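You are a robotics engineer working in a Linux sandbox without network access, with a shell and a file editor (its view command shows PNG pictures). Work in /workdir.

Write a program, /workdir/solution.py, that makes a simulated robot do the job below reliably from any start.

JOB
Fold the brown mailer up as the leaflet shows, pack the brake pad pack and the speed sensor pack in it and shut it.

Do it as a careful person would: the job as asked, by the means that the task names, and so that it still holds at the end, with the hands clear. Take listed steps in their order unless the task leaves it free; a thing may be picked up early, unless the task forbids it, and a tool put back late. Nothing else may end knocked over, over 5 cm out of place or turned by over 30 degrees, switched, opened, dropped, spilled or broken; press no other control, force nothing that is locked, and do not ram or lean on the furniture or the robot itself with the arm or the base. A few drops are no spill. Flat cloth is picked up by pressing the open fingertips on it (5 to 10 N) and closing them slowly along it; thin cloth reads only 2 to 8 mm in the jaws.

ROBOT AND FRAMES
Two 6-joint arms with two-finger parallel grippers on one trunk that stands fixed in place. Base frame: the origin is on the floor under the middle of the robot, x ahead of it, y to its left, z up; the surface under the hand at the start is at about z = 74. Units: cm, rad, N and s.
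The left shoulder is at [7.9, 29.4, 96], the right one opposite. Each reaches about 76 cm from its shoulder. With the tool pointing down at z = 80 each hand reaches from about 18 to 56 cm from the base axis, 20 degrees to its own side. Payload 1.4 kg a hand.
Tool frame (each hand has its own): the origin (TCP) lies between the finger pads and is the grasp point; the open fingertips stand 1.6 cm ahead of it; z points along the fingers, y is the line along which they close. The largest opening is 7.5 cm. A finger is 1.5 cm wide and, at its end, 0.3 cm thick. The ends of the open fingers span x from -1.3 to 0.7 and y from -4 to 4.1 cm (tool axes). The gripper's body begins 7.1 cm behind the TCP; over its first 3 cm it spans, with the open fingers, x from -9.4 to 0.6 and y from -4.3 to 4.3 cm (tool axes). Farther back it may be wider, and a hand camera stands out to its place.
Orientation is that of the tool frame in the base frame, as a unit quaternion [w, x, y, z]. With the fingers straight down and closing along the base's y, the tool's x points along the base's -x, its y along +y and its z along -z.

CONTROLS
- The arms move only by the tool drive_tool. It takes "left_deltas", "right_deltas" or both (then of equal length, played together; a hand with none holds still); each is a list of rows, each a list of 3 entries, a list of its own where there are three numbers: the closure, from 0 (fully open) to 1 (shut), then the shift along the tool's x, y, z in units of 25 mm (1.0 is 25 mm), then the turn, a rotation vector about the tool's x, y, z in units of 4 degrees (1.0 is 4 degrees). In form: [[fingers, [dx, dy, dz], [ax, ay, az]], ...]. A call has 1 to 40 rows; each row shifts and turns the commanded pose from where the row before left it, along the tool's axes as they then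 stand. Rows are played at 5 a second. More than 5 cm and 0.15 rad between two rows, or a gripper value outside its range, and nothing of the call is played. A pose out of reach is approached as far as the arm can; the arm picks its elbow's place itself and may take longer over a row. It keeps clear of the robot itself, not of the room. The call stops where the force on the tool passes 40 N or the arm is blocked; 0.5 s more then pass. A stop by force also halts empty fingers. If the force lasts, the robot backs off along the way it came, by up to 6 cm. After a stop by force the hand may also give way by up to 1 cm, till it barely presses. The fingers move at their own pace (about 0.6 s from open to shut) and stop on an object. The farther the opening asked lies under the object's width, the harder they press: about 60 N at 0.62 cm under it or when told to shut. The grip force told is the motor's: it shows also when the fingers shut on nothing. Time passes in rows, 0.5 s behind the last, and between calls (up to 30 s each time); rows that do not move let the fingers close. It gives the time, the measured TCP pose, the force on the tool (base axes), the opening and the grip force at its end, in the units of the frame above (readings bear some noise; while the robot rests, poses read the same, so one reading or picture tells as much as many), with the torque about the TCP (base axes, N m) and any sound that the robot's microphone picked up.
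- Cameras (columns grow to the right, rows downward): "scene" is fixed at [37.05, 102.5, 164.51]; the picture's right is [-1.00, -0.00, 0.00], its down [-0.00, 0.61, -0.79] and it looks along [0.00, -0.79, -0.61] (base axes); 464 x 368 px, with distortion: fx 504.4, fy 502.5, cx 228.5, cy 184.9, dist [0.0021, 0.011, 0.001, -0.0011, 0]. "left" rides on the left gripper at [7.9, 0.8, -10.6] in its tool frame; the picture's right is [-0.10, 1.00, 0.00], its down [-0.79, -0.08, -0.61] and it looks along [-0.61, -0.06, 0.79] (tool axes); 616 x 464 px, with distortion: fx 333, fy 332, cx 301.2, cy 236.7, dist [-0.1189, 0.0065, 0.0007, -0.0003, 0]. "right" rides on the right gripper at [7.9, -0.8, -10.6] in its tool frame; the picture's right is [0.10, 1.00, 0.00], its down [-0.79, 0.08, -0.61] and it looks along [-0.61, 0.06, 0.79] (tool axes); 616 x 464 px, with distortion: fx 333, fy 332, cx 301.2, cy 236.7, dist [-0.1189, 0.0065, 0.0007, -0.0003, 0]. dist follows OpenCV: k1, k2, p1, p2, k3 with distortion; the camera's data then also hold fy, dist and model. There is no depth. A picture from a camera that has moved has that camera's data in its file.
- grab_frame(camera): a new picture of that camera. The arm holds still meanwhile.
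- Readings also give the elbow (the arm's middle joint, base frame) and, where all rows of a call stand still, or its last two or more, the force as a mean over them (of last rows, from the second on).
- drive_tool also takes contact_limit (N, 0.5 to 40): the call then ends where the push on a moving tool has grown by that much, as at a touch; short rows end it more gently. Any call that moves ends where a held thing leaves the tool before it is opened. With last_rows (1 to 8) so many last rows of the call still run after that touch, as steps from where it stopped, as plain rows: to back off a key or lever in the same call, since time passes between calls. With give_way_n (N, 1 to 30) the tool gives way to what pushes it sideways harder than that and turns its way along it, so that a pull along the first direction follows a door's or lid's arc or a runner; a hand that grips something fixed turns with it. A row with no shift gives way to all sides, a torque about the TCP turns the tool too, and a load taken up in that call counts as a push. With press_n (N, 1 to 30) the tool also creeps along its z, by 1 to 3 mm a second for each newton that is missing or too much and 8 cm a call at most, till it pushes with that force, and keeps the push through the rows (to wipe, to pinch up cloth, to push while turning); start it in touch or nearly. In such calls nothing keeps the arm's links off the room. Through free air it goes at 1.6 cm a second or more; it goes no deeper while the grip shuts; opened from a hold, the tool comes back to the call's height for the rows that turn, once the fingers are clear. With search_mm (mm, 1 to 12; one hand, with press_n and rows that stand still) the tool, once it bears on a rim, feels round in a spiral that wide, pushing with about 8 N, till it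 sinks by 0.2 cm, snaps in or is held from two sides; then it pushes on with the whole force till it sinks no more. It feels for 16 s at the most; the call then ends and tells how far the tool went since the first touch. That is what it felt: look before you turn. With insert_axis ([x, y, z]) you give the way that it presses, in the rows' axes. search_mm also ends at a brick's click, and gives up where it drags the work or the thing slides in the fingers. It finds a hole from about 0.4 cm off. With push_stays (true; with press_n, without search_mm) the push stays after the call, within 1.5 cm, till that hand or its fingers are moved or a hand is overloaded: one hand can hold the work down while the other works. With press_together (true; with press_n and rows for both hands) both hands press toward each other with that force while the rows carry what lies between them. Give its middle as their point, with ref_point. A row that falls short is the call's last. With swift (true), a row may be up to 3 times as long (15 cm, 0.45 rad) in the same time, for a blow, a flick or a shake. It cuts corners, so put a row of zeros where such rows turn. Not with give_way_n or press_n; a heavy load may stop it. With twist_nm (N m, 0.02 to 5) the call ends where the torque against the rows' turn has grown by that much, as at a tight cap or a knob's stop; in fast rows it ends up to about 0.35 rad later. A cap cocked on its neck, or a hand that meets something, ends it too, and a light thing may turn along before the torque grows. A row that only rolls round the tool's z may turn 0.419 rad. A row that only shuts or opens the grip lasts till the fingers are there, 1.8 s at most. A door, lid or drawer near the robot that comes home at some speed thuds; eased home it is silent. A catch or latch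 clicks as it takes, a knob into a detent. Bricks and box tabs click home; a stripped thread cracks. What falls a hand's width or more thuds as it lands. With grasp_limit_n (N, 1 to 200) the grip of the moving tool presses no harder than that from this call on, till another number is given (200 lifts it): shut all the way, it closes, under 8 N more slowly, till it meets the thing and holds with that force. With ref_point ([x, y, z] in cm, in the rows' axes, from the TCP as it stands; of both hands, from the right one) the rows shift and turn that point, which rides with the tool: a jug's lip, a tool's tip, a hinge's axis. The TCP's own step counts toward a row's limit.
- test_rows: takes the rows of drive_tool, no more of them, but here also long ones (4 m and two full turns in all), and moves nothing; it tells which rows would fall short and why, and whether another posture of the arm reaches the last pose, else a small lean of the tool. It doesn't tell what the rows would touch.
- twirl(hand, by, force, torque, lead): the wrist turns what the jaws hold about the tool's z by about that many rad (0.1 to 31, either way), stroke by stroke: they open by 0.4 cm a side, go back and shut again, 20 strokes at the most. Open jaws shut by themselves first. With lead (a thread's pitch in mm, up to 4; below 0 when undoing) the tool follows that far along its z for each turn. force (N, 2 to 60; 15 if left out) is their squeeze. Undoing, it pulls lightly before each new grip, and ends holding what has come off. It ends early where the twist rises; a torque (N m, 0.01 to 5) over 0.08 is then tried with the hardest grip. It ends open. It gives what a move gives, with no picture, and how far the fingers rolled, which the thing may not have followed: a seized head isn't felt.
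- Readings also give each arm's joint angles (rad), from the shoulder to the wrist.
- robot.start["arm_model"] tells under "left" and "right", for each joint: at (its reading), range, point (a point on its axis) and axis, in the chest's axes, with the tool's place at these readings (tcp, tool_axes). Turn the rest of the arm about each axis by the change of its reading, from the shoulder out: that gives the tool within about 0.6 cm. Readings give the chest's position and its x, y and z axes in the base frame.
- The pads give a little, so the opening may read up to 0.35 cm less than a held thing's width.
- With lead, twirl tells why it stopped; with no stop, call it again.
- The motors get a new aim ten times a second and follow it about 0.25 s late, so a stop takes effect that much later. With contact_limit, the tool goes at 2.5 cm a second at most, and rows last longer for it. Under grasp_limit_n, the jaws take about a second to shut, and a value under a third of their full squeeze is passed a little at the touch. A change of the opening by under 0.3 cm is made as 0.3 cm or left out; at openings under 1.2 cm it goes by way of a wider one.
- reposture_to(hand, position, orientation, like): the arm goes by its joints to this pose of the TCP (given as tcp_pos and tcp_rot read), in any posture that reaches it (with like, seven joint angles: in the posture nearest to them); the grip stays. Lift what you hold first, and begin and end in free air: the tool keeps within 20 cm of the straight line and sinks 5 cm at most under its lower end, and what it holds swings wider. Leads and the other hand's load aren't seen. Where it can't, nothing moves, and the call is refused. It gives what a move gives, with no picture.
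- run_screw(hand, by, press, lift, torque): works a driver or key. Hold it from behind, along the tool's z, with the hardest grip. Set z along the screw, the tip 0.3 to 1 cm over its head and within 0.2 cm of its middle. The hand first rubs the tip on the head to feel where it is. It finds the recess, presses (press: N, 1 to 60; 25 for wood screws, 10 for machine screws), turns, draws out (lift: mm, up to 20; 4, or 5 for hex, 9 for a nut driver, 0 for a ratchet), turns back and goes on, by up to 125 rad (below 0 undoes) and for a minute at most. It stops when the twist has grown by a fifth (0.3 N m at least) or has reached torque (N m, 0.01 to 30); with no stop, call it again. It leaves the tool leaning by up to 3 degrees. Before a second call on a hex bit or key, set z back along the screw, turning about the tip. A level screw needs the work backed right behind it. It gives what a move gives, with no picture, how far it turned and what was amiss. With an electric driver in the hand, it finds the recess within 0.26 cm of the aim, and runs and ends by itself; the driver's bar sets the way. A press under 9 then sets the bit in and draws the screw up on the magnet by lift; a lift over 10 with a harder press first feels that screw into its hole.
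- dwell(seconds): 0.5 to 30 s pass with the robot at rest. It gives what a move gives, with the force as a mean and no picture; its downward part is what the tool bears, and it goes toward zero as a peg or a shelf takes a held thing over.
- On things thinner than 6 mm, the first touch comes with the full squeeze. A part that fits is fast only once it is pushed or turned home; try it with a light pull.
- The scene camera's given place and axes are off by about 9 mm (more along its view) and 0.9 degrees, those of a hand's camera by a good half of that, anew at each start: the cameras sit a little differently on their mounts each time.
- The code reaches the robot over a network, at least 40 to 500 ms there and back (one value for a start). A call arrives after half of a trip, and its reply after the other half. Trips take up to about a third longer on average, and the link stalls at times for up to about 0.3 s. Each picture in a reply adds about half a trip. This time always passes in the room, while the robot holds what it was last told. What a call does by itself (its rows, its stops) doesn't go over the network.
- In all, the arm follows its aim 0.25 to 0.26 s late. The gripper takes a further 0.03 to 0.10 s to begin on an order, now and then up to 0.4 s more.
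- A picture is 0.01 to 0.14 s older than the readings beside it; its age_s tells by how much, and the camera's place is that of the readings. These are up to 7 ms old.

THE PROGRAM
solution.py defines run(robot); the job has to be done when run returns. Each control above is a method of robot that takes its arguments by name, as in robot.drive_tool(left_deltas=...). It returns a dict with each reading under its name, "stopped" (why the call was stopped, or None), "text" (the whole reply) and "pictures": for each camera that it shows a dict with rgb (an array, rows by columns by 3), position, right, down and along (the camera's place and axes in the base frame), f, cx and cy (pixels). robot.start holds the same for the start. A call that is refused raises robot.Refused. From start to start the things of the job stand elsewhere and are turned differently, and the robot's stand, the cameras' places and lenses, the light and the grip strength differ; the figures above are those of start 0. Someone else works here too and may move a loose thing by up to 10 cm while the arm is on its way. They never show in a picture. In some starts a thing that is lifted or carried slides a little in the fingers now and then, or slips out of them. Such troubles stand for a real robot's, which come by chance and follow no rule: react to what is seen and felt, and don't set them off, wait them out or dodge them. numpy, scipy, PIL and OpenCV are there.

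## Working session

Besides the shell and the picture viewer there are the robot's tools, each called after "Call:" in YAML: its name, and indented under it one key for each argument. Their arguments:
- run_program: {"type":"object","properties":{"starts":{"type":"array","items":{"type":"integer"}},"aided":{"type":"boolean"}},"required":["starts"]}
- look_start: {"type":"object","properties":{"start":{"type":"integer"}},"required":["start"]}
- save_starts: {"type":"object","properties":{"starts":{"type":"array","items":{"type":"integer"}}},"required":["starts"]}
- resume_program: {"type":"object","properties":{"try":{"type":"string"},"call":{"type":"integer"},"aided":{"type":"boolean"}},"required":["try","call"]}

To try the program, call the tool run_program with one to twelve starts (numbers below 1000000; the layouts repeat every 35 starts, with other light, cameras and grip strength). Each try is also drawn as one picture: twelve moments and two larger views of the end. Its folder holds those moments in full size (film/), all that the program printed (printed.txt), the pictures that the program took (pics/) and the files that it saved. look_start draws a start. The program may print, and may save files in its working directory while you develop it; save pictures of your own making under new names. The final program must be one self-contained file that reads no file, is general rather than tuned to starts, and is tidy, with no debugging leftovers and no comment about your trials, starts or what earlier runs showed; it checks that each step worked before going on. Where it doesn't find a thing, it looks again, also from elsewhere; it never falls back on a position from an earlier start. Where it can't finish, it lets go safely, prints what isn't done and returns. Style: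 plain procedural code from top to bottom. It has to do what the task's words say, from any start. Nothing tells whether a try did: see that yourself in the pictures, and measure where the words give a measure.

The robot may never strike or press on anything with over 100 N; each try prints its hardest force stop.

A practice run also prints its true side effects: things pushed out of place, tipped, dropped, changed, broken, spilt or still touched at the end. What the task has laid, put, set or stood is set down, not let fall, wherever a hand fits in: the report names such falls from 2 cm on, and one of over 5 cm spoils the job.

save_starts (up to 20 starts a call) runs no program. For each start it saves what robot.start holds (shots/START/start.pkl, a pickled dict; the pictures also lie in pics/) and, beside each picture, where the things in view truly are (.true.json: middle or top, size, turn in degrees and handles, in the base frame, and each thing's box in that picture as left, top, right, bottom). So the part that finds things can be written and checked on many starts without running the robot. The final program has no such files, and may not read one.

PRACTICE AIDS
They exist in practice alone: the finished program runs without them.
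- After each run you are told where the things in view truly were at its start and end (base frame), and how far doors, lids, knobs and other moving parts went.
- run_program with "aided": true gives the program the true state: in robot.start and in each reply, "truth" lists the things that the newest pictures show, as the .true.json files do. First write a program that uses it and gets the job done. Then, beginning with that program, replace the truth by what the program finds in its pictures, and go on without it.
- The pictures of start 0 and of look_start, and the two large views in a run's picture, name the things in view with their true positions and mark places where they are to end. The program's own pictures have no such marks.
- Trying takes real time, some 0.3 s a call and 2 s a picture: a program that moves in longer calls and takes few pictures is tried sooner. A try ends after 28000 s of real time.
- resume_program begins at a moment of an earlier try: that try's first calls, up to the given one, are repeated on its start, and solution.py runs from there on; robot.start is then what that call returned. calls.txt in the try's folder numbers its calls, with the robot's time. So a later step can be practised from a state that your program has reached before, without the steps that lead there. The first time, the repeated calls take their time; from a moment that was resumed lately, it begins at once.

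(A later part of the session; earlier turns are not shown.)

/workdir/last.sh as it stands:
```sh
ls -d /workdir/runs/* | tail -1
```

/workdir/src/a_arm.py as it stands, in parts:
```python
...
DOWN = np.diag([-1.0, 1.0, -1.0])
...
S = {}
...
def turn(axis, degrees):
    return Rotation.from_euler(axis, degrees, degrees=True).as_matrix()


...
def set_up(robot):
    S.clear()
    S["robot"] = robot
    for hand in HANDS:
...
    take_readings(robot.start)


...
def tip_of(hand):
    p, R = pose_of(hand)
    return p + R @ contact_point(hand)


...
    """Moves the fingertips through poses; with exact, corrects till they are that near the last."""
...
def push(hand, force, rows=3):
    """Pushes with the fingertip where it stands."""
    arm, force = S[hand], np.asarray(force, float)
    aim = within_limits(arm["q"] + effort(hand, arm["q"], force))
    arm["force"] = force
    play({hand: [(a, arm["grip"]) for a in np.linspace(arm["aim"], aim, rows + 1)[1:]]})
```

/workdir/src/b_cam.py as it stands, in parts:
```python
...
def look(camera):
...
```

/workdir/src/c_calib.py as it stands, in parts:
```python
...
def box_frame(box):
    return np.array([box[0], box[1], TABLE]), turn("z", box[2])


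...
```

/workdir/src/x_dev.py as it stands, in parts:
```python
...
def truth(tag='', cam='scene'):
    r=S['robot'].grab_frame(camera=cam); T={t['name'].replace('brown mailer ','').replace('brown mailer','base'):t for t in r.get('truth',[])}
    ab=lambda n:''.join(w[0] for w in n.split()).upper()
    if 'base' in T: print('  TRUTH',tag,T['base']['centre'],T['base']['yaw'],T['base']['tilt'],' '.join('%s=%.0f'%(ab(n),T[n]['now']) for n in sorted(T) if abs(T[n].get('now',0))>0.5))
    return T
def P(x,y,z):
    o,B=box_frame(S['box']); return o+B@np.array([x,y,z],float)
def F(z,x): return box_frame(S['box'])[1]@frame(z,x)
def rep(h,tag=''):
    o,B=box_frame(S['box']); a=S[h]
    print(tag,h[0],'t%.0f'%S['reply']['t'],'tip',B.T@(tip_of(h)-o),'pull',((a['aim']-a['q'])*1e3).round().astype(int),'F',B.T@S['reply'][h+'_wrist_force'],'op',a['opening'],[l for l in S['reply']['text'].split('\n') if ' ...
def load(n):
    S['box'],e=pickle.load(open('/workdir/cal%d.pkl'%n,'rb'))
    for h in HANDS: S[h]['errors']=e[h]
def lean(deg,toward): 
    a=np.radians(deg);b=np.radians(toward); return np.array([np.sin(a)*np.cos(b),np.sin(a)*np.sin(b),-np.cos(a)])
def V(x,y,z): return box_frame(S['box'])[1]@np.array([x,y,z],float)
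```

Call:
run_program:
  starts: [0]
  aided: true

```text
start 0: the program ran to its end; ended at 78 s after 84 calls; force stops 0; side effects: none; picture: runs/011_start0/film.png
truly, at the start (base frame, cm): brown mailer middle [40.3, 8.5, 74.1], turned 168.0 degrees; brake pad pack middle [36.1, 30.3, 74.8], turned 172.0 degrees; brown mailer inside top [40.3, 8.1, 74.3], turned 168.0 degrees; speed sensor pack middle [41.0, -34.0, 74.8], turned -33.0 degrees; brown mailer lid middle [36.9, -8.1, 74.1], turned to -0.0 degrees (shut 90.0, open 0.0); brown mailer right lid wing middle [26.8, -6.1, 74.1], turned to 0.0 degrees (shut 90.0, open 0.0); brown mailer tuck flap middle [35.3, -16.0, 74.1], turned to -0.0 degrees (shut 90.0, open 0.0); brown mailer back wall middle [38.6, 0.1, 74.1], turned to -0.0 degrees (shut 90.0, open 0.0); brown mailer right front ear middle [30.8, 19.0, 74.1], turned to -0.0 degrees (shut 90.0, open 0.0); brown mailer right back ear middle [27.4, 2.5, 74.1], turned to 0.0 degrees (shut 90.0, open 0.0); brown mailer front wall middle [42.1, 16.8, 74.1], turned to 0.0 degrees (shut 90.0, open 0.0); brown mailer left lid wing middle [47.0, -10.3, 74.1], turned to 0.0 degrees (shut 90.0, open 0.0); brown mailer right outer wall middle [28.3, 10.9, 74.1], turned to -0.0 degrees (shut 90.0, open 0.0); brown mailer right wall top middle [25.2, 11.6, 74.1], turned to -0.0 degrees (shut 90.0, open 0.0); brown mailer right inner wall middle [22.1, 12.2, 74.1], turned to 0.0 degrees (shut 90.0, open 0.0); brown mailer left back ear middle [49.9, -2.1, 74.1], turned to 0.0 degrees (shut 90.0, open 0.0)
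truly, at the end (base frame, cm): brown mailer middle [40.1, 5.7, 74.1], turned 175.0 degrees; brake pad pack middle [36.1, 30.3, 74.8], turned 172.0 degrees; brown mailer inside top [40.1, 5.3, 74.3], turned 175.0 degrees; speed sensor pack middle [41.0, -34.0, 74.8], turned -33.0 degrees; brown mailer back wall middle [39.3, -2.8, 74.2], turned to 0.0 degrees (shut 90.0, open 0.0); brown mailer front wall middle [40.9, 14.2, 74.2], turned to 0.1 degrees (shut 90.0, open 0.0); brown mailer right front ear middle [29.5, 15.2, 74.2], turned to -0.0 degrees (shut 90.0, open 0.0); brown mailer left outer wall middle [52.3, 4.5, 74.2], turned to 0.0 degrees (shut 90.0, open 0.0); brown mailer right outer wall middle [27.9, 6.9, 74.1], turned to -0.0 degrees (shut 90.0, open 0.0); brown mailer left back ear middle [50.7, -3.8, 74.2], turned to 0.1 degrees (shut 90.0, open 0.0); brown mailer right back ear middle [27.9, -1.6, 74.2], turned to 0.0 degrees (shut 90.0, open 0.0); brown mailer lid middle [38.5, -11.2, 74.2], turned to -0.0 degrees (shut 90.0, open 0.0); brown mailer left front ear middle [52.3, 13.0, 74.2], turned to 0.1 degrees (shut 90.0, open 0.0); brown mailer left wall top middle [55.5, 4.2, 74.2], turned to -0.0 degrees (shut 90.0, open 0.0); brown mailer right wall top middle [24.7, 7.2, 74.2], turned to 0.0 degrees (shut 90.0, open 0.0); brown mailer left lid wing middle [48.7, -12.2, 74.2], turned to 0.1 degrees (shut 90.0, open 0.0)
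truly, parts that move: brown mailer lid turns from 90 (shut) to 0 (open) degrees: -0 at the start, -0 to -0 on the way, -0 at the end; brown mailer right lid wing turns from 90 (shut) to 0 (open) degrees: 0 at the start, 0 to 0 on the way, 0 at the end; brown mailer tuck flap turns from 90 (shut) to 0 (open) degrees: -0 at the start, -0 to -0 on the way, -0 at the end; brown mailer back wall turns from 90 (shut) to 0 (open) degrees: -0 at the start, -0 to -0 on the way, 0 at the end; brown mailer right front ear turns from 90 (shut) to 0 (open) degrees: -0 at the start, -0 to -0 on the way, -0 at the end; brown mailer right back ear turns from 90 (shut) to 0 (open) degrees: 0 at the start, 0 to 0 on the way, 0 at the end; brown mailer front wall turns from 90 (shut) to 0 (open) degrees: 0 at the start, 0 to 0.2 on the way, 0.1 at the end; brown mailer left lid wing turns from 90 (shut) to 0 (open) degrees: 0 at the start, 0 to 0.1 on the way, 0.1 at the end
STOP opped in row 3 (right hand): the arm was blocked (hand on something outside); the commanded pose is now the measured one []
 r t12 tip [-1.03  3.73  0.69] pull [0 0 0 0 0 0] F [ 0.27 -0.35  1.  ] op 0.0 
6 4
 l t24 tip [  6.26 -11.91  -0.1 ] pull [-14   6   0 -20 -70  15] F [-0.9  -2.21  1.8 ] op 7.5 
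3 l t25 tip [  6.04 -10.44   0.29] pull [ -8 -35  20 -32 -17  18] F [-8.52 -0.73 -3.6 ] op 7.5 
  TRUTH  [40.3, 8.1, 74.1] 169.0 0 
6 l t27 tip [  6.1  -10.38   0.51] pull [  3 -31  11  23   2 -11] F [-7.73  2.07 -4.2 ] op 7.5 
  TRUTH  [40.3, 8.1, 74.1] 169.0 0 
  TRUTH released [40.3, 8.1, 74.1] 169.0 0 
6 9
 l t37 tip [  6.39 -11.29  -0.1 ] pull [ -28    5   -3  -33 -146   32] F [-0.73 -7.27  3.1 ] op 7.5 
3 l t38 tip [ 6.73 -7.41  0.51] pull [ -5 -27  10  -4 -20  21] F [-8.34 -0.59 -3.3 ] op 7.5 
  TRUTH  [40.1, 5.7, 74.2] 175.0 0 
6 l t42 tip [ 6.64 -7.04  0.69] pull [  6 -27   8   4  16 -10] F [-7.85  2.66 -3.5 ] op 7.5 
  TRUTH  [40.1, 5.7, 74.1] 175.0 0 
  TRUTH released [40.1, 5.7, 74.1] 175.0 0 
15 4
 l t55 tip [  6.17 -11.86  -0.04] pull [-14   3   4 -10 -67  13] F [-0.55 -2.45  1.3 ] op 7.5 
3 l t56 tip [  6.44 -10.2    0.36] pull [ -4 -34  11  14 -20  21] F [-6.23 -1.51 -3.7 ] op 7.5 
  TRUTH  [40.1, 5.7, 74.1] 175.0 0 
6 l t58 tip [  6.44 -10.26   0.63] pull [ -2 -32  -4  18  15 -12] F [-1.81 -0.15 -4.6 ] op 7.5 
  TRUTH  [40.1, 5.7, 74.1] 175.0 0 
  TRUTH released [40.1, 5.7, 74.1] 175.0 0 
15 9
 l t70 tip [ 6.21 -8.24  0.33] pull [ -4   5   1  -7 -24  22] F [ 1.29 -1.38  1.3 ] op 7.5 
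3 l t72 tip [ 6.2  -4.26  0.87] pull [-18 -27   3 -27   8  19] F [-6.72 -2.11 -4.1 ] op 7.47 
  TRUTH  [40.1, 5.7, 74.1] 175.0 0 
6 l t76 tip [ 6.05 -4.49  0.95] pull [ -4 -27 -23  23   5 -17] F [ 0.89  0.68 -5.  ] op 7.5 
  TRUTH  [40.1, 5.7, 74.1] 175.0 0 
  TRUTH released [40.1, 5.7, 74.1] 175.0 0
```

```bash
cd /workdir; cat $(sh last.sh)/printed.txt | cut -c1-150 | head -24
```

```text
STOP opped in row 3 (right hand): the arm was blocked (hand on something outside); the commanded pose is now the measured one []
 r t12 tip [-1.03  3.73  0.69] pull [0 0 0 0 0 0] F [ 0.27 -0.35  1.  ] op 0.0 
6 4
 l t24 tip [  6.26 -11.91  -0.1 ] pull [-14   6   0 -20 -70  15] F [-0.9  -2.21  1.8 ] op 7.5 
3 l t25 tip [  6.04 -10.44   0.29] pull [ -8 -35  20 -32 -17  18] F [-8.52 -0.73 -3.6 ] op 7.5 
  TRUTH  [40.3, 8.1, 74.1] 169.0 0 
6 l t27 tip [  6.1  -10.38   0.51] pull [  3 -31  11  23   2 -11] F [-7.73  2.07 -4.2 ] op 7.5 
  TRUTH  [40.3, 8.1, 74.1] 169.0 0 
  TRUTH released [40.3, 8.1, 74.1] 169.0 0 
6 9
 l t37 tip [  6.39 -11.29  -0.1 ] pull [ -28    5   -3  -33 -146   32] F [-0.73 -7.27  3.1 ] op 7.5 
3 l t38 tip [ 6.73 -7.41  0.51] pull [ -5 -27  10  -4 -20  21] F [-8.34 -0.59 -3.3 ] op 7.5 
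  TRUTH  [40.1, 5.7, 74.2] 175.0 0 
6 l t42 tip [ 6.64 -7.04  0.69] pull [  6 -27   8   4  16 -10] F [-7.85  2.66 -3.5 ] op 7.5 
  TRUTH  [40.1, 5.7, 74.1] 175.0 0 
  TRUTH released [40.1, 5.7, 74.1] 175.0 0 
15 4
 l t55 tip [  6.17 -11.86  -0.04] pull [-14   3   4 -10 -67  13] F [-0.55 -2.45  1.3 ] op 7.5 
3 l t56 tip [  6.44 -10.2    0.36] pull [ -4 -34  11  14 -20  21] F [-6.23 -1.51 -3.7 ] op 7.5 
  TRUTH  [40.1, 5.7, 74.1] 175.0 0 
6 l t58 tip [  6.44 -10.26   0.63] pull [ -2 -32  -4  18  15 -12] F [-1.81 -0.15 -4.6 ] op 7.5 
  TRUTH  [40.1, 5.7, 74.1] 175.0 0 
  TRUTH released [40.1, 5.7, 74.1] 175.0 0 
15 9
```

```bash
cd /workdir && ls && cat mk.sh && cat src/a_arm.py
```

```text
cal0.pkl
cal10.pkl
cal_off.py
err0.pkl
err0.py
err1.py
exp.py
fit0.py
kin.py
kp.py
last.sh
lib0.py
mk.sh
mos.py
pics
runs
shots
solution.py
src
start0
tips0.py
tips1.py
tr.py
v
cd /workdir; cat src/[a-w]_*.py src/x_dev.py ${1:-exp.py} > solution.py
import cv2
import numpy as np
from scipy.optimize import least_squares
from scipy.spatial.transform import Rotation

TABLE = 74.0
HANDS = ("left", "right")
SIDE = {"left": 1, "right": -1}
OTHER = {"left": "right", "right": "left"}
DOWN = np.diag([-1.0, 1.0, -1.0])
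TIP = 1.6
JAW = 7.5
BACKLASH = np.array([3.2, 1.5, 0.5, 3.3, 3.3, 4.5]) * 1e-3
DRAG_UP = np.array([6.0, 23.0, 13.0, 22.0, 19.0, 19.0]) * 1e-3
DRAG_DOWN = np.array([6.0, 29.0, 20.0, 24.0, 20.0, 19.0]) * 1e-3
STIFFNESS = np.array([80.0, 80.0, 80.0, 10.0, 10.0, 10.0])
# An arm's errors: joint offsets, camera shift and turn, sag of four joints, shoulder shift and turn.
ERROR_MEAN = np.r_[np.zeros(12), 0.008, 0.009, 0.011, -0.005, np.zeros(6)]
ERROR_SPREAD = np.r_[0.012, 0.02, 0.02, 0.035, 0.035, 0.04, [0.5] * 3, [0.008] * 3, [0.006] * 4, [0.25] * 3, [0.006] * 3]

S = {}


class GiveUp(Exception):
    pass


# ---------------------------------------------------------------- geometry

def turn(axis, degrees):
    return Rotation.from_euler(axis, degrees, degrees=True).as_matrix()


def spin(vector):
    return cv2.Rodrigues(np.asarray(vector, float))[0]


def unspin(R):
    return Rotation.from_matrix(R).as_rotvec()


def unit(v):
    v = np.asarray(v, float)
    return v / np.linalg.norm(v)


def frame(z, x):
    z = unit(z)
    x = unit(np.asarray(x, float) - z * np.dot(x, z))
    return np.c_[x, np.cross(z, x), z]


def wrap(degrees):
    return (degrees + 180.0) % 360.0 - 180.0


# ---------------------------------------------------------------- the arms

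def forward(hand, q):
    """The TCP's pose at the given joint angles, as the robot reckons it."""
    pitch, fore = q[1] + q[2] + q[3] - np.pi, q[1] + q[2] - 0.2402
    out = 2 + 26.4 * np.sin(q[1]) + 25.22 * np.sin(fore) - 7.4 * np.sin(pitch)
    up = 26.4 * np.cos(q[1]) + 25.22 * np.cos(fore) - 7.4 * np.cos(pitch)
    R = spin([0, 0, q[0]]) @ spin([0, pitch, 0]) @ spin([q[4], 0, 0]) @ spin([0, 0, q[5]]) @ DOWN
    wrist = np.array([6 + out * np.cos(q[0]), 30 * SIDE[hand] + out * np.sin(q[0]), 96 + up])
    return wrist + 16.63 * R[:, 2] + 4.4 * R[:, 0], R


def inverse(hand, p, R):
    """The joint angles for a pose, and the room that is left to the nearest limit (below 0: out of reach)."""
    w = p - 16.63 * R[:, 2] - 4.4 * R[:, 0] - [6, 30 * SIDE[hand], 96]
    yaw = np.arctan2(w[1], w[0])
    M = spin([0, 0, -yaw]) @ R @ DOWN
    pitch, lean, roll = np.arctan2(M[0, 2], M[2, 2]), -np.arcsin(np.clip(M[1, 2], -1, 1)), np.arctan2(M[1, 0], M[1, 1])
    out, up = np.hypot(w[0], w[1]) - 2 + 7.4 * np.sin(pitch), w[2] + 7.4 * np.cos(pitch)
    span = np.hypot(out, up)
    bend = np.arccos(np.clip((span ** 2 - 26.4 ** 2 - 25.22 ** 2) / (2 * 26.4 * 25.22), -1, 1))
    shoulder = np.arctan2(out, up) - np.arctan2(25.22 * np.sin(bend), 26.4 + 25.22 * np.cos(bend))
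    elbow = bend + 0.2402
    q = np.array([yaw, shoulder, elbow, pitch - shoulder - elbow + np.pi, lean, roll])
    return q, min((51.62 - span) / 10, 1.536 - abs(q[3]), 1.536 - abs(lean), 2.06 - abs(roll), 3.05 - elbow)


def deflection(q, errors):
    """How far the links stand from what the motors read: offsets, and sag under their own weight."""
    pitch = q[1] + q[2] + q[3] - np.pi
    wrist = -np.sin(pitch) * (7.4 + 5.6 * np.cos(q[4]))
    elbow = wrist + 50.4 * np.sin(q[1] + q[2] - 0.2402)
    shoulder = elbow + 92.4 * np.sin(q[1])
    load = np.array([shoulder / 100, elbow / 50, wrist / 10, np.sin(q[4]) * np.cos(pitch)])
    return errors[:6] + np.r_[0, errors[12:16] * load, 0]


def true_pose(hand, q, lag=0.0, errors=None):
    errors = S[hand]["errors"] if errors is None else errors
    p, R = forward(hand, q + deflection(q, errors) - BACKLASH * lag)
    foot, lean = np.array([6, 30 * SIDE[hand], 92.0]), spin(errors[19:22])
    return foot + lean @ (p - foot) + errors[16:19], lean @ R


def joints_for(hand, p, R):
    """The motor angles that truly bring the TCP to a pose, and the room left to the limits."""
    errors = S[hand]["errors"]
    foot, lean = np.array([6, 30 * SIDE[hand], 92.0]), spin(errors[19:22])
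    q, room = inverse(hand, foot + lean.T @ (p - errors[16:19] - foot), lean.T @ R)
    q = q - deflection(q - deflection(q, errors), errors)
    return q, min(room, 1.536 - abs(q[3]), 1.536 - abs(q[4]), 2.06 - abs(q[5]))


def jacobian(hand, q):
    p, R = forward(hand, q)
    moved = [forward(hand, q + 1e-5 * e) for e in np.eye(6)]
    return np.array([np.r_[a - p, unspin(B @ R.T)] for a, B in moved]).T / 1e-5


def effort(hand, q, force):
    """How far the motors have to aim beyond q for the fingertip to push with a force."""
    if not np.any(force):
        return np.zeros(6)
    moment = np.cross(forward(hand, q)[1] @ contact_point(hand), force)
    return jacobian(hand, q).T @ np.r_[force, moment] / 100 / STIFFNESS


def contact_point(hand):
    return np.array([0.0, S[hand]["finger"], TIP])


def take_readings(reply):
    S["reply"] = reply
    for hand in HANDS:
        arm, j, side = S[hand], reply[hand + "_joint angles"], SIDE[hand]
        arm["q"] = np.array([-side * j[0], j[1], j[3], j[4], side * (j[5] - np.pi / 2), side * j[6]])
        arm["opening"] = reply[hand + "_opening"]
        arm.setdefault("aim", arm["q"].copy())
        pull = arm["aim"] - arm["q"] - effort(hand, arm["q"], arm["force"])
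        arm["lag"] = np.clip(pull / np.where(pull > 0, DRAG_UP, DRAG_DOWN), -1, 1)


def set_up(robot):
    S.clear()
    S["robot"] = robot
    for hand in HANDS:
        S[hand] = {"errors": ERROR_MEAN.copy(), "force": np.zeros(3), "finger": 0.0, "grip": 1 - robot.start[hand + "_opening"] / JAW}
    take_readings(robot.start)


def pose_of(hand):
    return true_pose(hand, S[hand]["q"], S[hand]["lag"])


def tip_of(hand):
    p, R = pose_of(hand)
    return p + R @ contact_point(hand)


def play(aims, **options):
    """Plays, for each hand named, a list of (motor aim, closure). Says whether all of it was played."""
    count = max(len(steps) for steps in aims.values())
    steps = {hand: [(S[hand]["aim"], None)] + list(s) + [s[-1]] * (count - len(s)) for hand, s in aims.items()}
    rows, ends = {hand: [] for hand in aims}, {hand: [] for hand in aims}
    for k in range(count):
        parts = 1
        for hand, s in steps.items():
            (p0, R0), (p1, R1) = forward(hand, s[k][0]), forward(hand, s[k + 1][0])
            parts = max(parts, int(max(np.linalg.norm(p1 - p0) / 4.6, np.linalg.norm(unspin(R0.T @ R1)) / 0.14)) + 1)
        for hand, s in steps.items():
            between = np.linspace(s[k][0], s[k + 1][0], parts + 1)
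            for q0, q1 in zip(between[:-1], between[1:]):
                (p0, R0), (p1, R1) = forward(hand, q0), forward(hand, q1)
                rows[hand].append([float(s[k + 1][1]), (R0.T @ (p1 - p0) / 2.5).tolist(),
                                   (np.degrees(unspin(R0.T @ R1)) / 4).tolist()])
                ends[hand].append(q1)
    total = len(next(iter(rows.values())))
    for first in range(0, total, 40):
        last = min(first + 40, total) - 1
        reply = S["robot"].drive_tool(**{hand + "_deltas": rows[hand][first:last + 1] for hand in rows}, **options)
        for hand in rows:
            S[hand]["aim"], S[hand]["grip"] = ends[hand][last], rows[hand][last][0]
        take_readings(reply)
        if reply["stopped"] or "out of reach" in reply["text"]:
            print('STOP', (reply['stopped'] or '')[-120:], [l[-90:] for l in reply['text'].split('\n') if 'reach' in l])
            for hand in rows:
                S[hand]["aim"] = S[hand]["q"].copy()
            return False
    return True


def against_friction(hand, route, forces):
    """Motor aims that lead each joint by its friction, so that it follows the route."""
    arm = S[hand]
    lag, before, aims = arm["lag"], arm["q"], []
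    for q, force in zip(route, forces):
        lag = np.clip(lag + (q - before) / 0.003, -1, 1)
        before = q
        aims.append(within_limits(q + lag * (np.where(lag > 0, DRAG_UP, DRAG_DOWN) + BACKLASH) + effort(hand, q, force)))
    arm["force"] = forces[-1]
    return aims


def within_limits(q):
    return np.clip(q, [-2.5, -1.5, 0.27, -1.53, -1.53, -2.05], [2.5, 2.05, 3.04, 1.53, 1.53, 2.05])


def route_through(hand, poses, step, straight=True):
    """Motor angles along fingertip poses, about step cm apart; straight, or by the joints."""
    route, p0, R0 = [], tip_of(hand), pose_of(hand)[1]
    for p1, R1 in poses:
        swing = unspin(R0.T @ R1)
        if straight:
            n = int(max(np.linalg.norm(p1 - p0) / step, np.linalg.norm(swing) / min(0.13, 0.08 * step))) + 1
            way = [(p0 + (p1 - p0) * t, R0 @ spin(swing * t)) for t in np.arange(1, n + 1) / n]
            found = [joints_for(hand, p - R @ contact_point(hand), R) for p, R in way]
        else:
            q0 = route[-1] if route else S[hand]["q"]
            q1, room = joints_for(hand, p1 - R1 @ contact_point(hand), R1)
            n = int(max(np.linalg.norm(p1 - p0) / step, np.linalg.norm(swing) / 0.13, np.abs(q1 - q0).max() / 0.13)) + 1
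            found = [(q0 + (q1 - q0) * t, room) for t in np.arange(1, n + 1) / n]
        if min(room for _, room in found) < -0.01:
            raise GiveUp("a pose is out of the %s arm's reach" % hand)
        route += [q for q, _ in found]
        p0, R0 = p1, R1
    return route


def move(hand, poses, step=3.0, opening=None, straight=True, exact=0.0, force=(0, 0, 0)):
    """Moves the fingertips through poses; with exact, corrects till they are that near the last."""
    grip = S[hand]["grip"] if opening is None else 1 - opening / JAW
    route = route_through(hand, poses, step, straight)
    forces = np.linspace(S[hand]["force"], force, len(route) + 1)[1:]
    done = play({hand: [(aim, grip) for aim in against_friction(hand, route, forces)]})
    if done and exact:
        settle(hand, poses[-1], exact)
    return done


def settle(hand, pose, within, tries=4):
    arm = S[hand]
    goal = joints_for(hand, pose[0] - pose[1] @ contact_point(hand), pose[1])[0]
    for _ in range(tries):
        if np.linalg.norm(tip_of(hand) - pose[0]) < within:
            break
        miss = goal - (arm["q"] - BACKLASH * arm["lag"])
        drag = np.where(miss > 0, DRAG_UP, -DRAG_DOWN)
        rest = arm["q"] + effort(hand, arm["q"], arm["force"])
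        aim = np.where((arm["aim"] - rest) / drag > 0.4, arm["aim"] + miss, rest + miss + 0.8 * drag)
        aim = np.where(np.abs(miss) > [0.0012, 0.0015, 0.0015, 0.003, 0.004, 0.01], aim, arm["aim"])
        play({hand: [(within_limits(aim), arm["grip"])]})


def jaws(hand, opening, rows=2, **options):
    play({hand: [(S[hand]["aim"], 1 - opening / JAW)] * rows}, **options)


def push(hand, force, rows=3):
    """Pushes with the fingertip where it stands."""
    arm, force = S[hand], np.asarray(force, float)
    aim = within_limits(arm["q"] + effort(hand, arm["q"], force))
    arm["force"] = force
    play({hand: [(a, arm["grip"]) for a in np.linspace(arm["aim"], aim, rows + 1)[1:]]})
```

```bash
cd /workdir && cat src/b_cam.py src/c_calib.py src/x_dev.py exp.py; cat mos.py
```

```text
# ---------------------------------------------------------------- cameras

def project(view, points):
    d = (np.asarray(points, float) - view["p"]) @ view["R"]
    depth = np.maximum(d[..., 2], 1e-3)
    x, y = d[..., 0] / depth, d[..., 1] / depth
    k1, k2, p1, p2 = view["dist"][:4]
    r2 = np.minimum(x * x + y * y, 2.6)
    k = 1 + k1 * r2 + k2 * r2 * r2
    u = view["f"] * (x * k + 2 * p1 * x * y + p2 * (r2 + 2 * x * x)) + view["cx"]
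    v = view["fy"] * (y * k + p1 * (r2 + 2 * y * y) + 2 * p2 * x * y) + view["cy"]
    return np.clip(np.stack([u, v], -1), -1e4, 1e4)


def sample(image, uv, outside=np.nan):
    uv = np.asarray(uv, np.float32)
    return cv2.remap(image, uv[..., 0], uv[..., 1], cv2.INTER_LINEAR, borderValue=(outside,) * 4)


def mount(hand, errors):
    """The hand camera's place and axes in the tool frame."""
    along = unit([-0.609, -0.059 * SIDE[hand], 0.791])
    R = frame(along, [-0.097 * SIDE[hand], 0.995, 0.0])
    return np.array([7.9, 0.8 * SIDE[hand], -10.6]) + errors[6:9], spin(errors[9:12]) @ R


def camera_pose(view, errors=None):
    hand = view["camera"]
    errors = S[hand]["errors"] if errors is None else errors
    p, R = true_pose(hand, view["q"], view["lag"], errors)
    at, axes = mount(hand, errors)
    return p + R @ at, R @ axes


def look(camera):
    picture = S["robot"].grab_frame(camera=camera)["pictures"][camera]
    view = {"camera": camera, "rgb": np.asarray(picture["rgb"]), "f": picture["f"], "fy": picture.get("fy", picture["f"]),
            "cx": picture["cx"], "cy": picture["cy"], "dist": picture.get("dist", [0.0] * 5)}
    if camera in HANDS:
        view.update(q=S[camera]["q"].copy(), lag=S[camera]["lag"].copy(), opening=S[camera]["opening"])
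        view["p"], view["R"] = camera_pose(view)
    else:
        view["p"], view["R"] = np.array(picture["position"], float), frame(picture["along"], picture["right"])
    return view


# ---------------------------------------------------------------- the flat blank as a gauge for the arms

# Half of the blank's outline, in the mailer's frame: x along the front wall, y toward the lid.
OUTLINE = [(1.0, -11.37), (9, -11.37), (9, -11.2), (11.6, -11.05), (14.1, -9.65), (14.1, -6.1), (15.1, -5.8), (15.12, -5.42),
           (21.3, -5.1), (21.3, -4), (21.3, -3), (21.3, -2), (21.3, 2), (21.3, 3), (21.3, 4), (21.3, 5.1), (15.12, 5.42),
           (15.1, 5.8), (14.1, 6.1), (14.1, 9.65), (11.6, 11.05), (9, 11.2), (9.2, 11.9), (10.2, 12.55), (11.3, 13.7),
           (12.3, 15.05), (13, 16.3), (13, 20.05), (8.2, 21.7), (7.75, 22.43), (7.75, 25.2), (7.4, 26.4), (6.6, 27.25),
           (5.6, 27.5), (0, 27.5)]


def outline_points():
    points, normals = [], []
    for side in (1, -1):
        corners = np.array(OUTLINE) * [side, 1]
        for a, b in zip(corners[:-1], corners[1:]):
            length, along = np.linalg.norm(b - a), unit(b - a)
            if length > 1.4:
                for t in np.linspace(0.4, length - 0.4, int(length / 0.5)):
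                    points.append(np.r_[a + along * t, 0.3])
                    normals.append(side * np.array([along[1], -along[0], 0]))
    return np.array(points), np.array(normals)


def box_frame(box):
    return np.array([box[0], box[1], TABLE]), turn("z", box[2])


def camera_over_blank(view, box, reach):
    """The camera's pose in the flat blank's frame, from the outline in its picture, with its weight; or None."""
    origin, B = box_frame(box)
    p0, R0 = B.T @ (view["p"] - origin), B.T @ view["R"]
    image = np.log(cv2.GaussianBlur(view["rgb"].astype(np.float32), (0, 0), 0.7) + 8)
    light, warmth = image.mean(2), image[..., 0] - image[..., 2]
    dark = np.percentile(light, 80) - 0.9
    points, normals = outline_points()
    x, prior = np.zeros(6), np.diag(np.r_[[1 / 2.0 ** 2] * 3, [1 / 0.07 ** 2] * 3])

    def seen(x, where):
        return project(dict(view, p=p0 + x[:3], R=spin(x[3:]) @ R0), where)

    for span in [s for s in (40, 25, 14, 8, 5, 4, 4) if s <= reach]:
        uv = seen(x, points)
        along = seen(x, points + 0.05 * np.cross([0, 0, 1], normals)) - uv
        across = np.c_[along[:, 1], -along[:, 0]] / (np.linalg.norm(along, axis=1)[:, None] + 1e-9)
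        across *= np.sign(((seen(x, points + 0.05 * normals) - uv) * across).sum(1))[:, None]
        steps = np.arange(-span - 1.5, span + 1.6, 0.5)
        grid = uv[:, None] + steps[None, :, None] * across[:, None]
        warm, bright = sample(warmth, grid), sample(light, grid)
        drop = np.nan_to_num(warm[:, :-6] - warm[:, 6:]) * (bright[:, 6:] > dark)
        good = drop.max(1) > 0.18
        if good.sum() < 25:
            return None
        weight = np.maximum(drop - 0.6 * drop.max(1)[:, None], 0)
        weight *= np.abs(np.arange(drop.shape[1]) - drop.argmax(1)[:, None]) < 6
        found = (uv + ((weight * steps[3:-3]).sum(1) / (weight.sum(1) + 1e-9))[:, None] * across)[good]
        edge = points.copy()
        edge[((p0 + x[:3] - points) * normals).sum(1) > 0, 2] = 0.1

        def misses(x):
            return ((seen(x, edge[good]) - found) * across[good]).sum(1)

        for _ in range(3):
            miss, scale = misses(x), max(span / 6, 0.6)
            J = np.stack([(misses(x + 1e-4 * e) - miss) / 1e-4 for e in np.eye(6)], 1)
            w = 1 / (scale ** 2 + miss ** 2) / 4
            information = J.T @ (J * w[:, None]) + prior
            x = x - np.linalg.solve(information, J.T @ (w * miss) + prior @ x)
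    fitting = (np.abs(misses(x)) < 1.2).sum()
    if fitting < max(45, 0.6 * good.sum()):
        return None
    return {"p": p0 + x[:3], "R": spin(x[3:]) @ R0, "spread": np.linalg.inv(information), "count": fitting}


FINGER_ENDS = np.array([[0.45, -3.9, TIP], [0.45, 3.9, TIP]])


def finger_ends(hand, views):
    """Where the open fingers end in the hand's pictures, in which only they stay dark throughout."""
    gray = np.percentile([v["rgb"].mean(2) for v in views], 70, axis=0).astype(np.float32)
    at, axes = mount(hand, ERROR_MEAN)
    ends = []
    for u, v in project(dict(views[0], p=at, R=axes), FINGER_ENDS).astype(int):
        patch = cv2.resize(gray[v - 55:v + 75, u - 55:u + 55], None, fx=4, fy=4)
        ground, finger = np.percentile(patch, [70, 4])
        mask = cv2.morphologyEx((patch < finger + 0.45 * (ground - finger)).astype(np.uint8), cv2.MORPH_OPEN, np.ones((9, 9)))
        _, labels, stats, _ = cv2.connectedComponentsWithStats(mask)
        rows, columns = np.nonzero(labels == 1 + stats[1:, 4].argmax())
        ends.append([u - 55.5 + (columns[rows < rows.min() + 10].mean() + 0.5) / 4, v - 55.5 + rows.min() / 4])
    return np.array(ends)


def calibrate(sights, ends, box):
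    """Fits both arms' errors and the blank's pose to the camera poses seen; gives the pose."""
    size = len(ERROR_MEAN)
    for view, seen in sights:
        hand = view["camera"]
        p, R = forward(hand, view["q"])
        J = jacobian(hand, view["q"])
        J[:3] += np.cross(J[3:].T, R @ mount(hand, ERROR_MEAN)[0]).T
        J = np.kron(np.eye(2), turn("z", -box[2])) @ J
        noise = J @ np.diag((0.0008 + 0.6 * BACKLASH) ** 2) @ J.T + np.diag([0.03 ** 2] * 3 + [0.001 ** 2] * 3)
        seen["weight"] = np.linalg.inv(np.linalg.cholesky(seen["spread"] + noise))

    def misses(x):
        origin, B = box_frame(x[:3])
        errors = dict(zip(HANDS, x[3:].reshape(2, size)))
        out = [(errors[hand] - ERROR_MEAN) / ERROR_SPREAD for hand in HANDS]
        for view, seen in sights:
            p, R = camera_pose(view, errors[view["camera"]])
            out.append(seen["weight"] @ np.r_[B.T @ (p - origin) - seen["p"], cv2.Rodrigues(B.T @ R @ seen["R"].T)[0].ravel()])
        for hand, (view, uv) in ends.items():
            at, axes = mount(hand, errors[hand])
            out.append((project(dict(view, p=at, R=axes), FINGER_ENDS) - uv).ravel() / 0.5)
        return np.concatenate(out)

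    start = np.r_[box, S["left"]["errors"], S["right"]["errors"]]
    fit = least_squares(misses, start, x_scale=np.r_[1, 1, 1, ERROR_SPREAD, ERROR_SPREAD], loss="soft_l1", f_scale=2.5, max_nfev=12)
    for hand, errors in zip(HANDS, fit.x[3:].reshape(2, size)):
        S[hand]["errors"] = errors
    S["fit"] = fit
    return fit.x[:3]


import pickle, time
np.set_printoptions(precision=2, suppress=True, linewidth=200)
def truth(tag='', cam='scene'):
    r=S['robot'].grab_frame(camera=cam); T={t['name'].replace('brown mailer ','').replace('brown mailer','base'):t for t in r.get('truth',[])}
    ab=lambda n:''.join(w[0] for w in n.split()).upper()
    if 'base' in T: print('  TRUTH',tag,T['base']['centre'],T['base']['yaw'],T['base']['tilt'],' '.join('%s=%.0f'%(ab(n),T[n]['now']) for n in sorted(T) if abs(T[n].get('now',0))>0.5))
    return T
def P(x,y,z):
    o,B=box_frame(S['box']); return o+B@np.array([x,y,z],float)
def F(z,x): return box_frame(S['box'])[1]@frame(z,x)
def rep(h,tag=''):
    o,B=box_frame(S['box']); a=S[h]
    print(tag,h[0],'t%.0f'%S['reply']['t'],'tip',B.T@(tip_of(h)-o),'pull',((a['aim']-a['q'])*1e3).round().astype(int),'F',B.T@S['reply'][h+'_wrist_force'],'op',a['opening'],[l for l in S['reply']['text'].split('\n') if 'sound' in l or 'heard' in l or 'click' in l] or '')
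def load(n):
    S['box'],e=pickle.load(open('/workdir/cal%d.pkl'%n,'rb'))
    for h in HANDS: S[h]['errors']=e[h]
def lean(deg,toward): 
    a=np.radians(deg);b=np.radians(toward); return np.array([np.sin(a)*np.cos(b),np.sin(a)*np.sin(b),-np.cos(a)])
def V(x,y,z): return box_frame(S['box'])[1]@np.array([x,y,z],float)
def run(robot):
    set_up(robot); load(0)
    R=turn('z',45)@turn('y',-45)@DOWN
    move('right',[(P(-1,4,4),R)],opening=0,straight=False,exact=.15)
    move('right',[(P(-1,4,1),R)],exact=.15)
    move('right',[(P(-1,4,.2),R)]); push('right',[0,0,-16]); rep('right')
    for tilt,N in ((6,4),(6,9),(15,4),(15,9)):
        R=F(lean(tilt,90),[1,0,0]); S['left']['finger']=-3.75*np.sign(R[:,1]@V(0,1,0))
        move('left',[(P(6,-12.3,3),R)],opening=7.5,straight=False,exact=.15)
        move('left',[(P(6,-12.0,.6),R)],exact=.15)
        move('left',[(P(6,-12.0,-.1),R)]); print(tilt,N); push('left',V(0,N,-1.5));rep('left')
        p0=box_frame(S['box'])[1].T@(tip_of('left')-P(0,0,0))
        for a in (3,6,9,13,20,30):
            b=np.radians(a)
            move('left',[(P(p0[0],p0[1]+5.7*(1-np.cos(b)),5.7*np.sin(b)),F(lean(tilt,90),[1,0,0]))],step=.3,force=V(0,N*np.cos(b),-N*np.sin(b)+.5)); rep('left',a); T=truth()
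            if T['front wall']['now']<1 and a>5: break
        look('left')
        move('left',[(P(6,-13,3),R)]); T=truth('released')
        if T['front wall']['now']>3: break
import sys,glob
from PIL import Image,ImageDraw
# usage: mos.py cols width files...
cols=int(sys.argv[1]); w=int(sys.argv[2]); fs=sys.argv[3:]
h=int(w*464/616)
M=Image.new('RGB',(cols*w,h*((len(fs)+cols-1)//cols)))
for i,f in enumerate(fs):
    im=Image.open(f).convert('RGB')
    if 'left.png' in f or 'right.png' in f: im=im.rotate(180)
    im=im.resize((w,h),Image.LANCZOS); ImageDraw.Draw(im).text((3,3),f.split('/')[-1],fill=(255,255,0))
    M.paste(im,((i%cols)*w,(i//cols)*h))
M.save('/workdir/v/a.png')
```

View /workdir/start0/pics/000_scene.png

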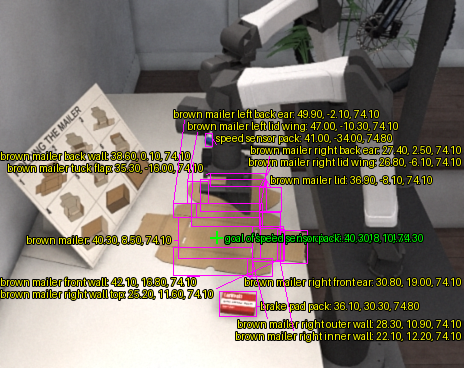

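```bash
cd /workdir && cat > exp.py <<'EOF'
def run(robot):
    set_up(robot); load(0)
    R=turn('z',45)@turn('y',-25)@DOWN
    move('right',[(P(-2,4.5,4),R)],opening=0,straight=False,exact=.15)
    move('right',[(P(-2,4.5,1),R)],exact=.15)
    move('right',[(P(-2,4.5,-1.7),R)]); rep('right')
    for tilt,N in ((15,4),(15,8),(25,6)):
        R=F(lean(tilt,90),[1,0,0]); S['left']['finger']=-3.75*np.sign(R[:,1]@V(0,1,0))
        move('left',[(P(6,-12.3,3),R)],opening=7.5,straight=False,exact=.15)
        move('left',[(P(6,-12.0,.6),R)],exact=.15)
        move('left',[(P(6,-12.0,-.1),R)]); print(tilt,N); push('left',V(0,N,-1.5));rep('left')
        p0=box_frame(S['box'])[1].T@(tip_of('left')-P(0,0,0))
        arc=lambda a:P(p0[0],p0[1]+5.7*(1-np.cos(np.radians(a))),5.7*np.sin(np.radians(a)))
        move('left',[(arc(a),R) for a in (5,10,15,20,25)],step=.3,force=V(0,N,0)); rep('left',25); T=truth()
        look('left')
        if T['front wall']['now']>10:
            for a in (35,45,60,75,90,105,120):
                b=np.radians(a)
                move('left',[(P(6,-5.65-4.5*np.cos(b),4.5*np.sin(b)),R)],step=.5); rep('left',a); truth(); look('left')
                if a in (45,90,120):
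                    move('left',[(P(6,-5.65-4.5*np.cos(b*.3),4.5*np.sin(b*.3)),R)],step=.5); truth('back')
                    move('left',[(P(6,-5.65-4.5*np.cos(b*.7),4.5*np.sin(b*.7)),R)],step=.5)
            break
        move('left',[(P(6,-13,3),R)]); T=truth('released')
EOF
sh mk.sh
```

```text
(no output)
```

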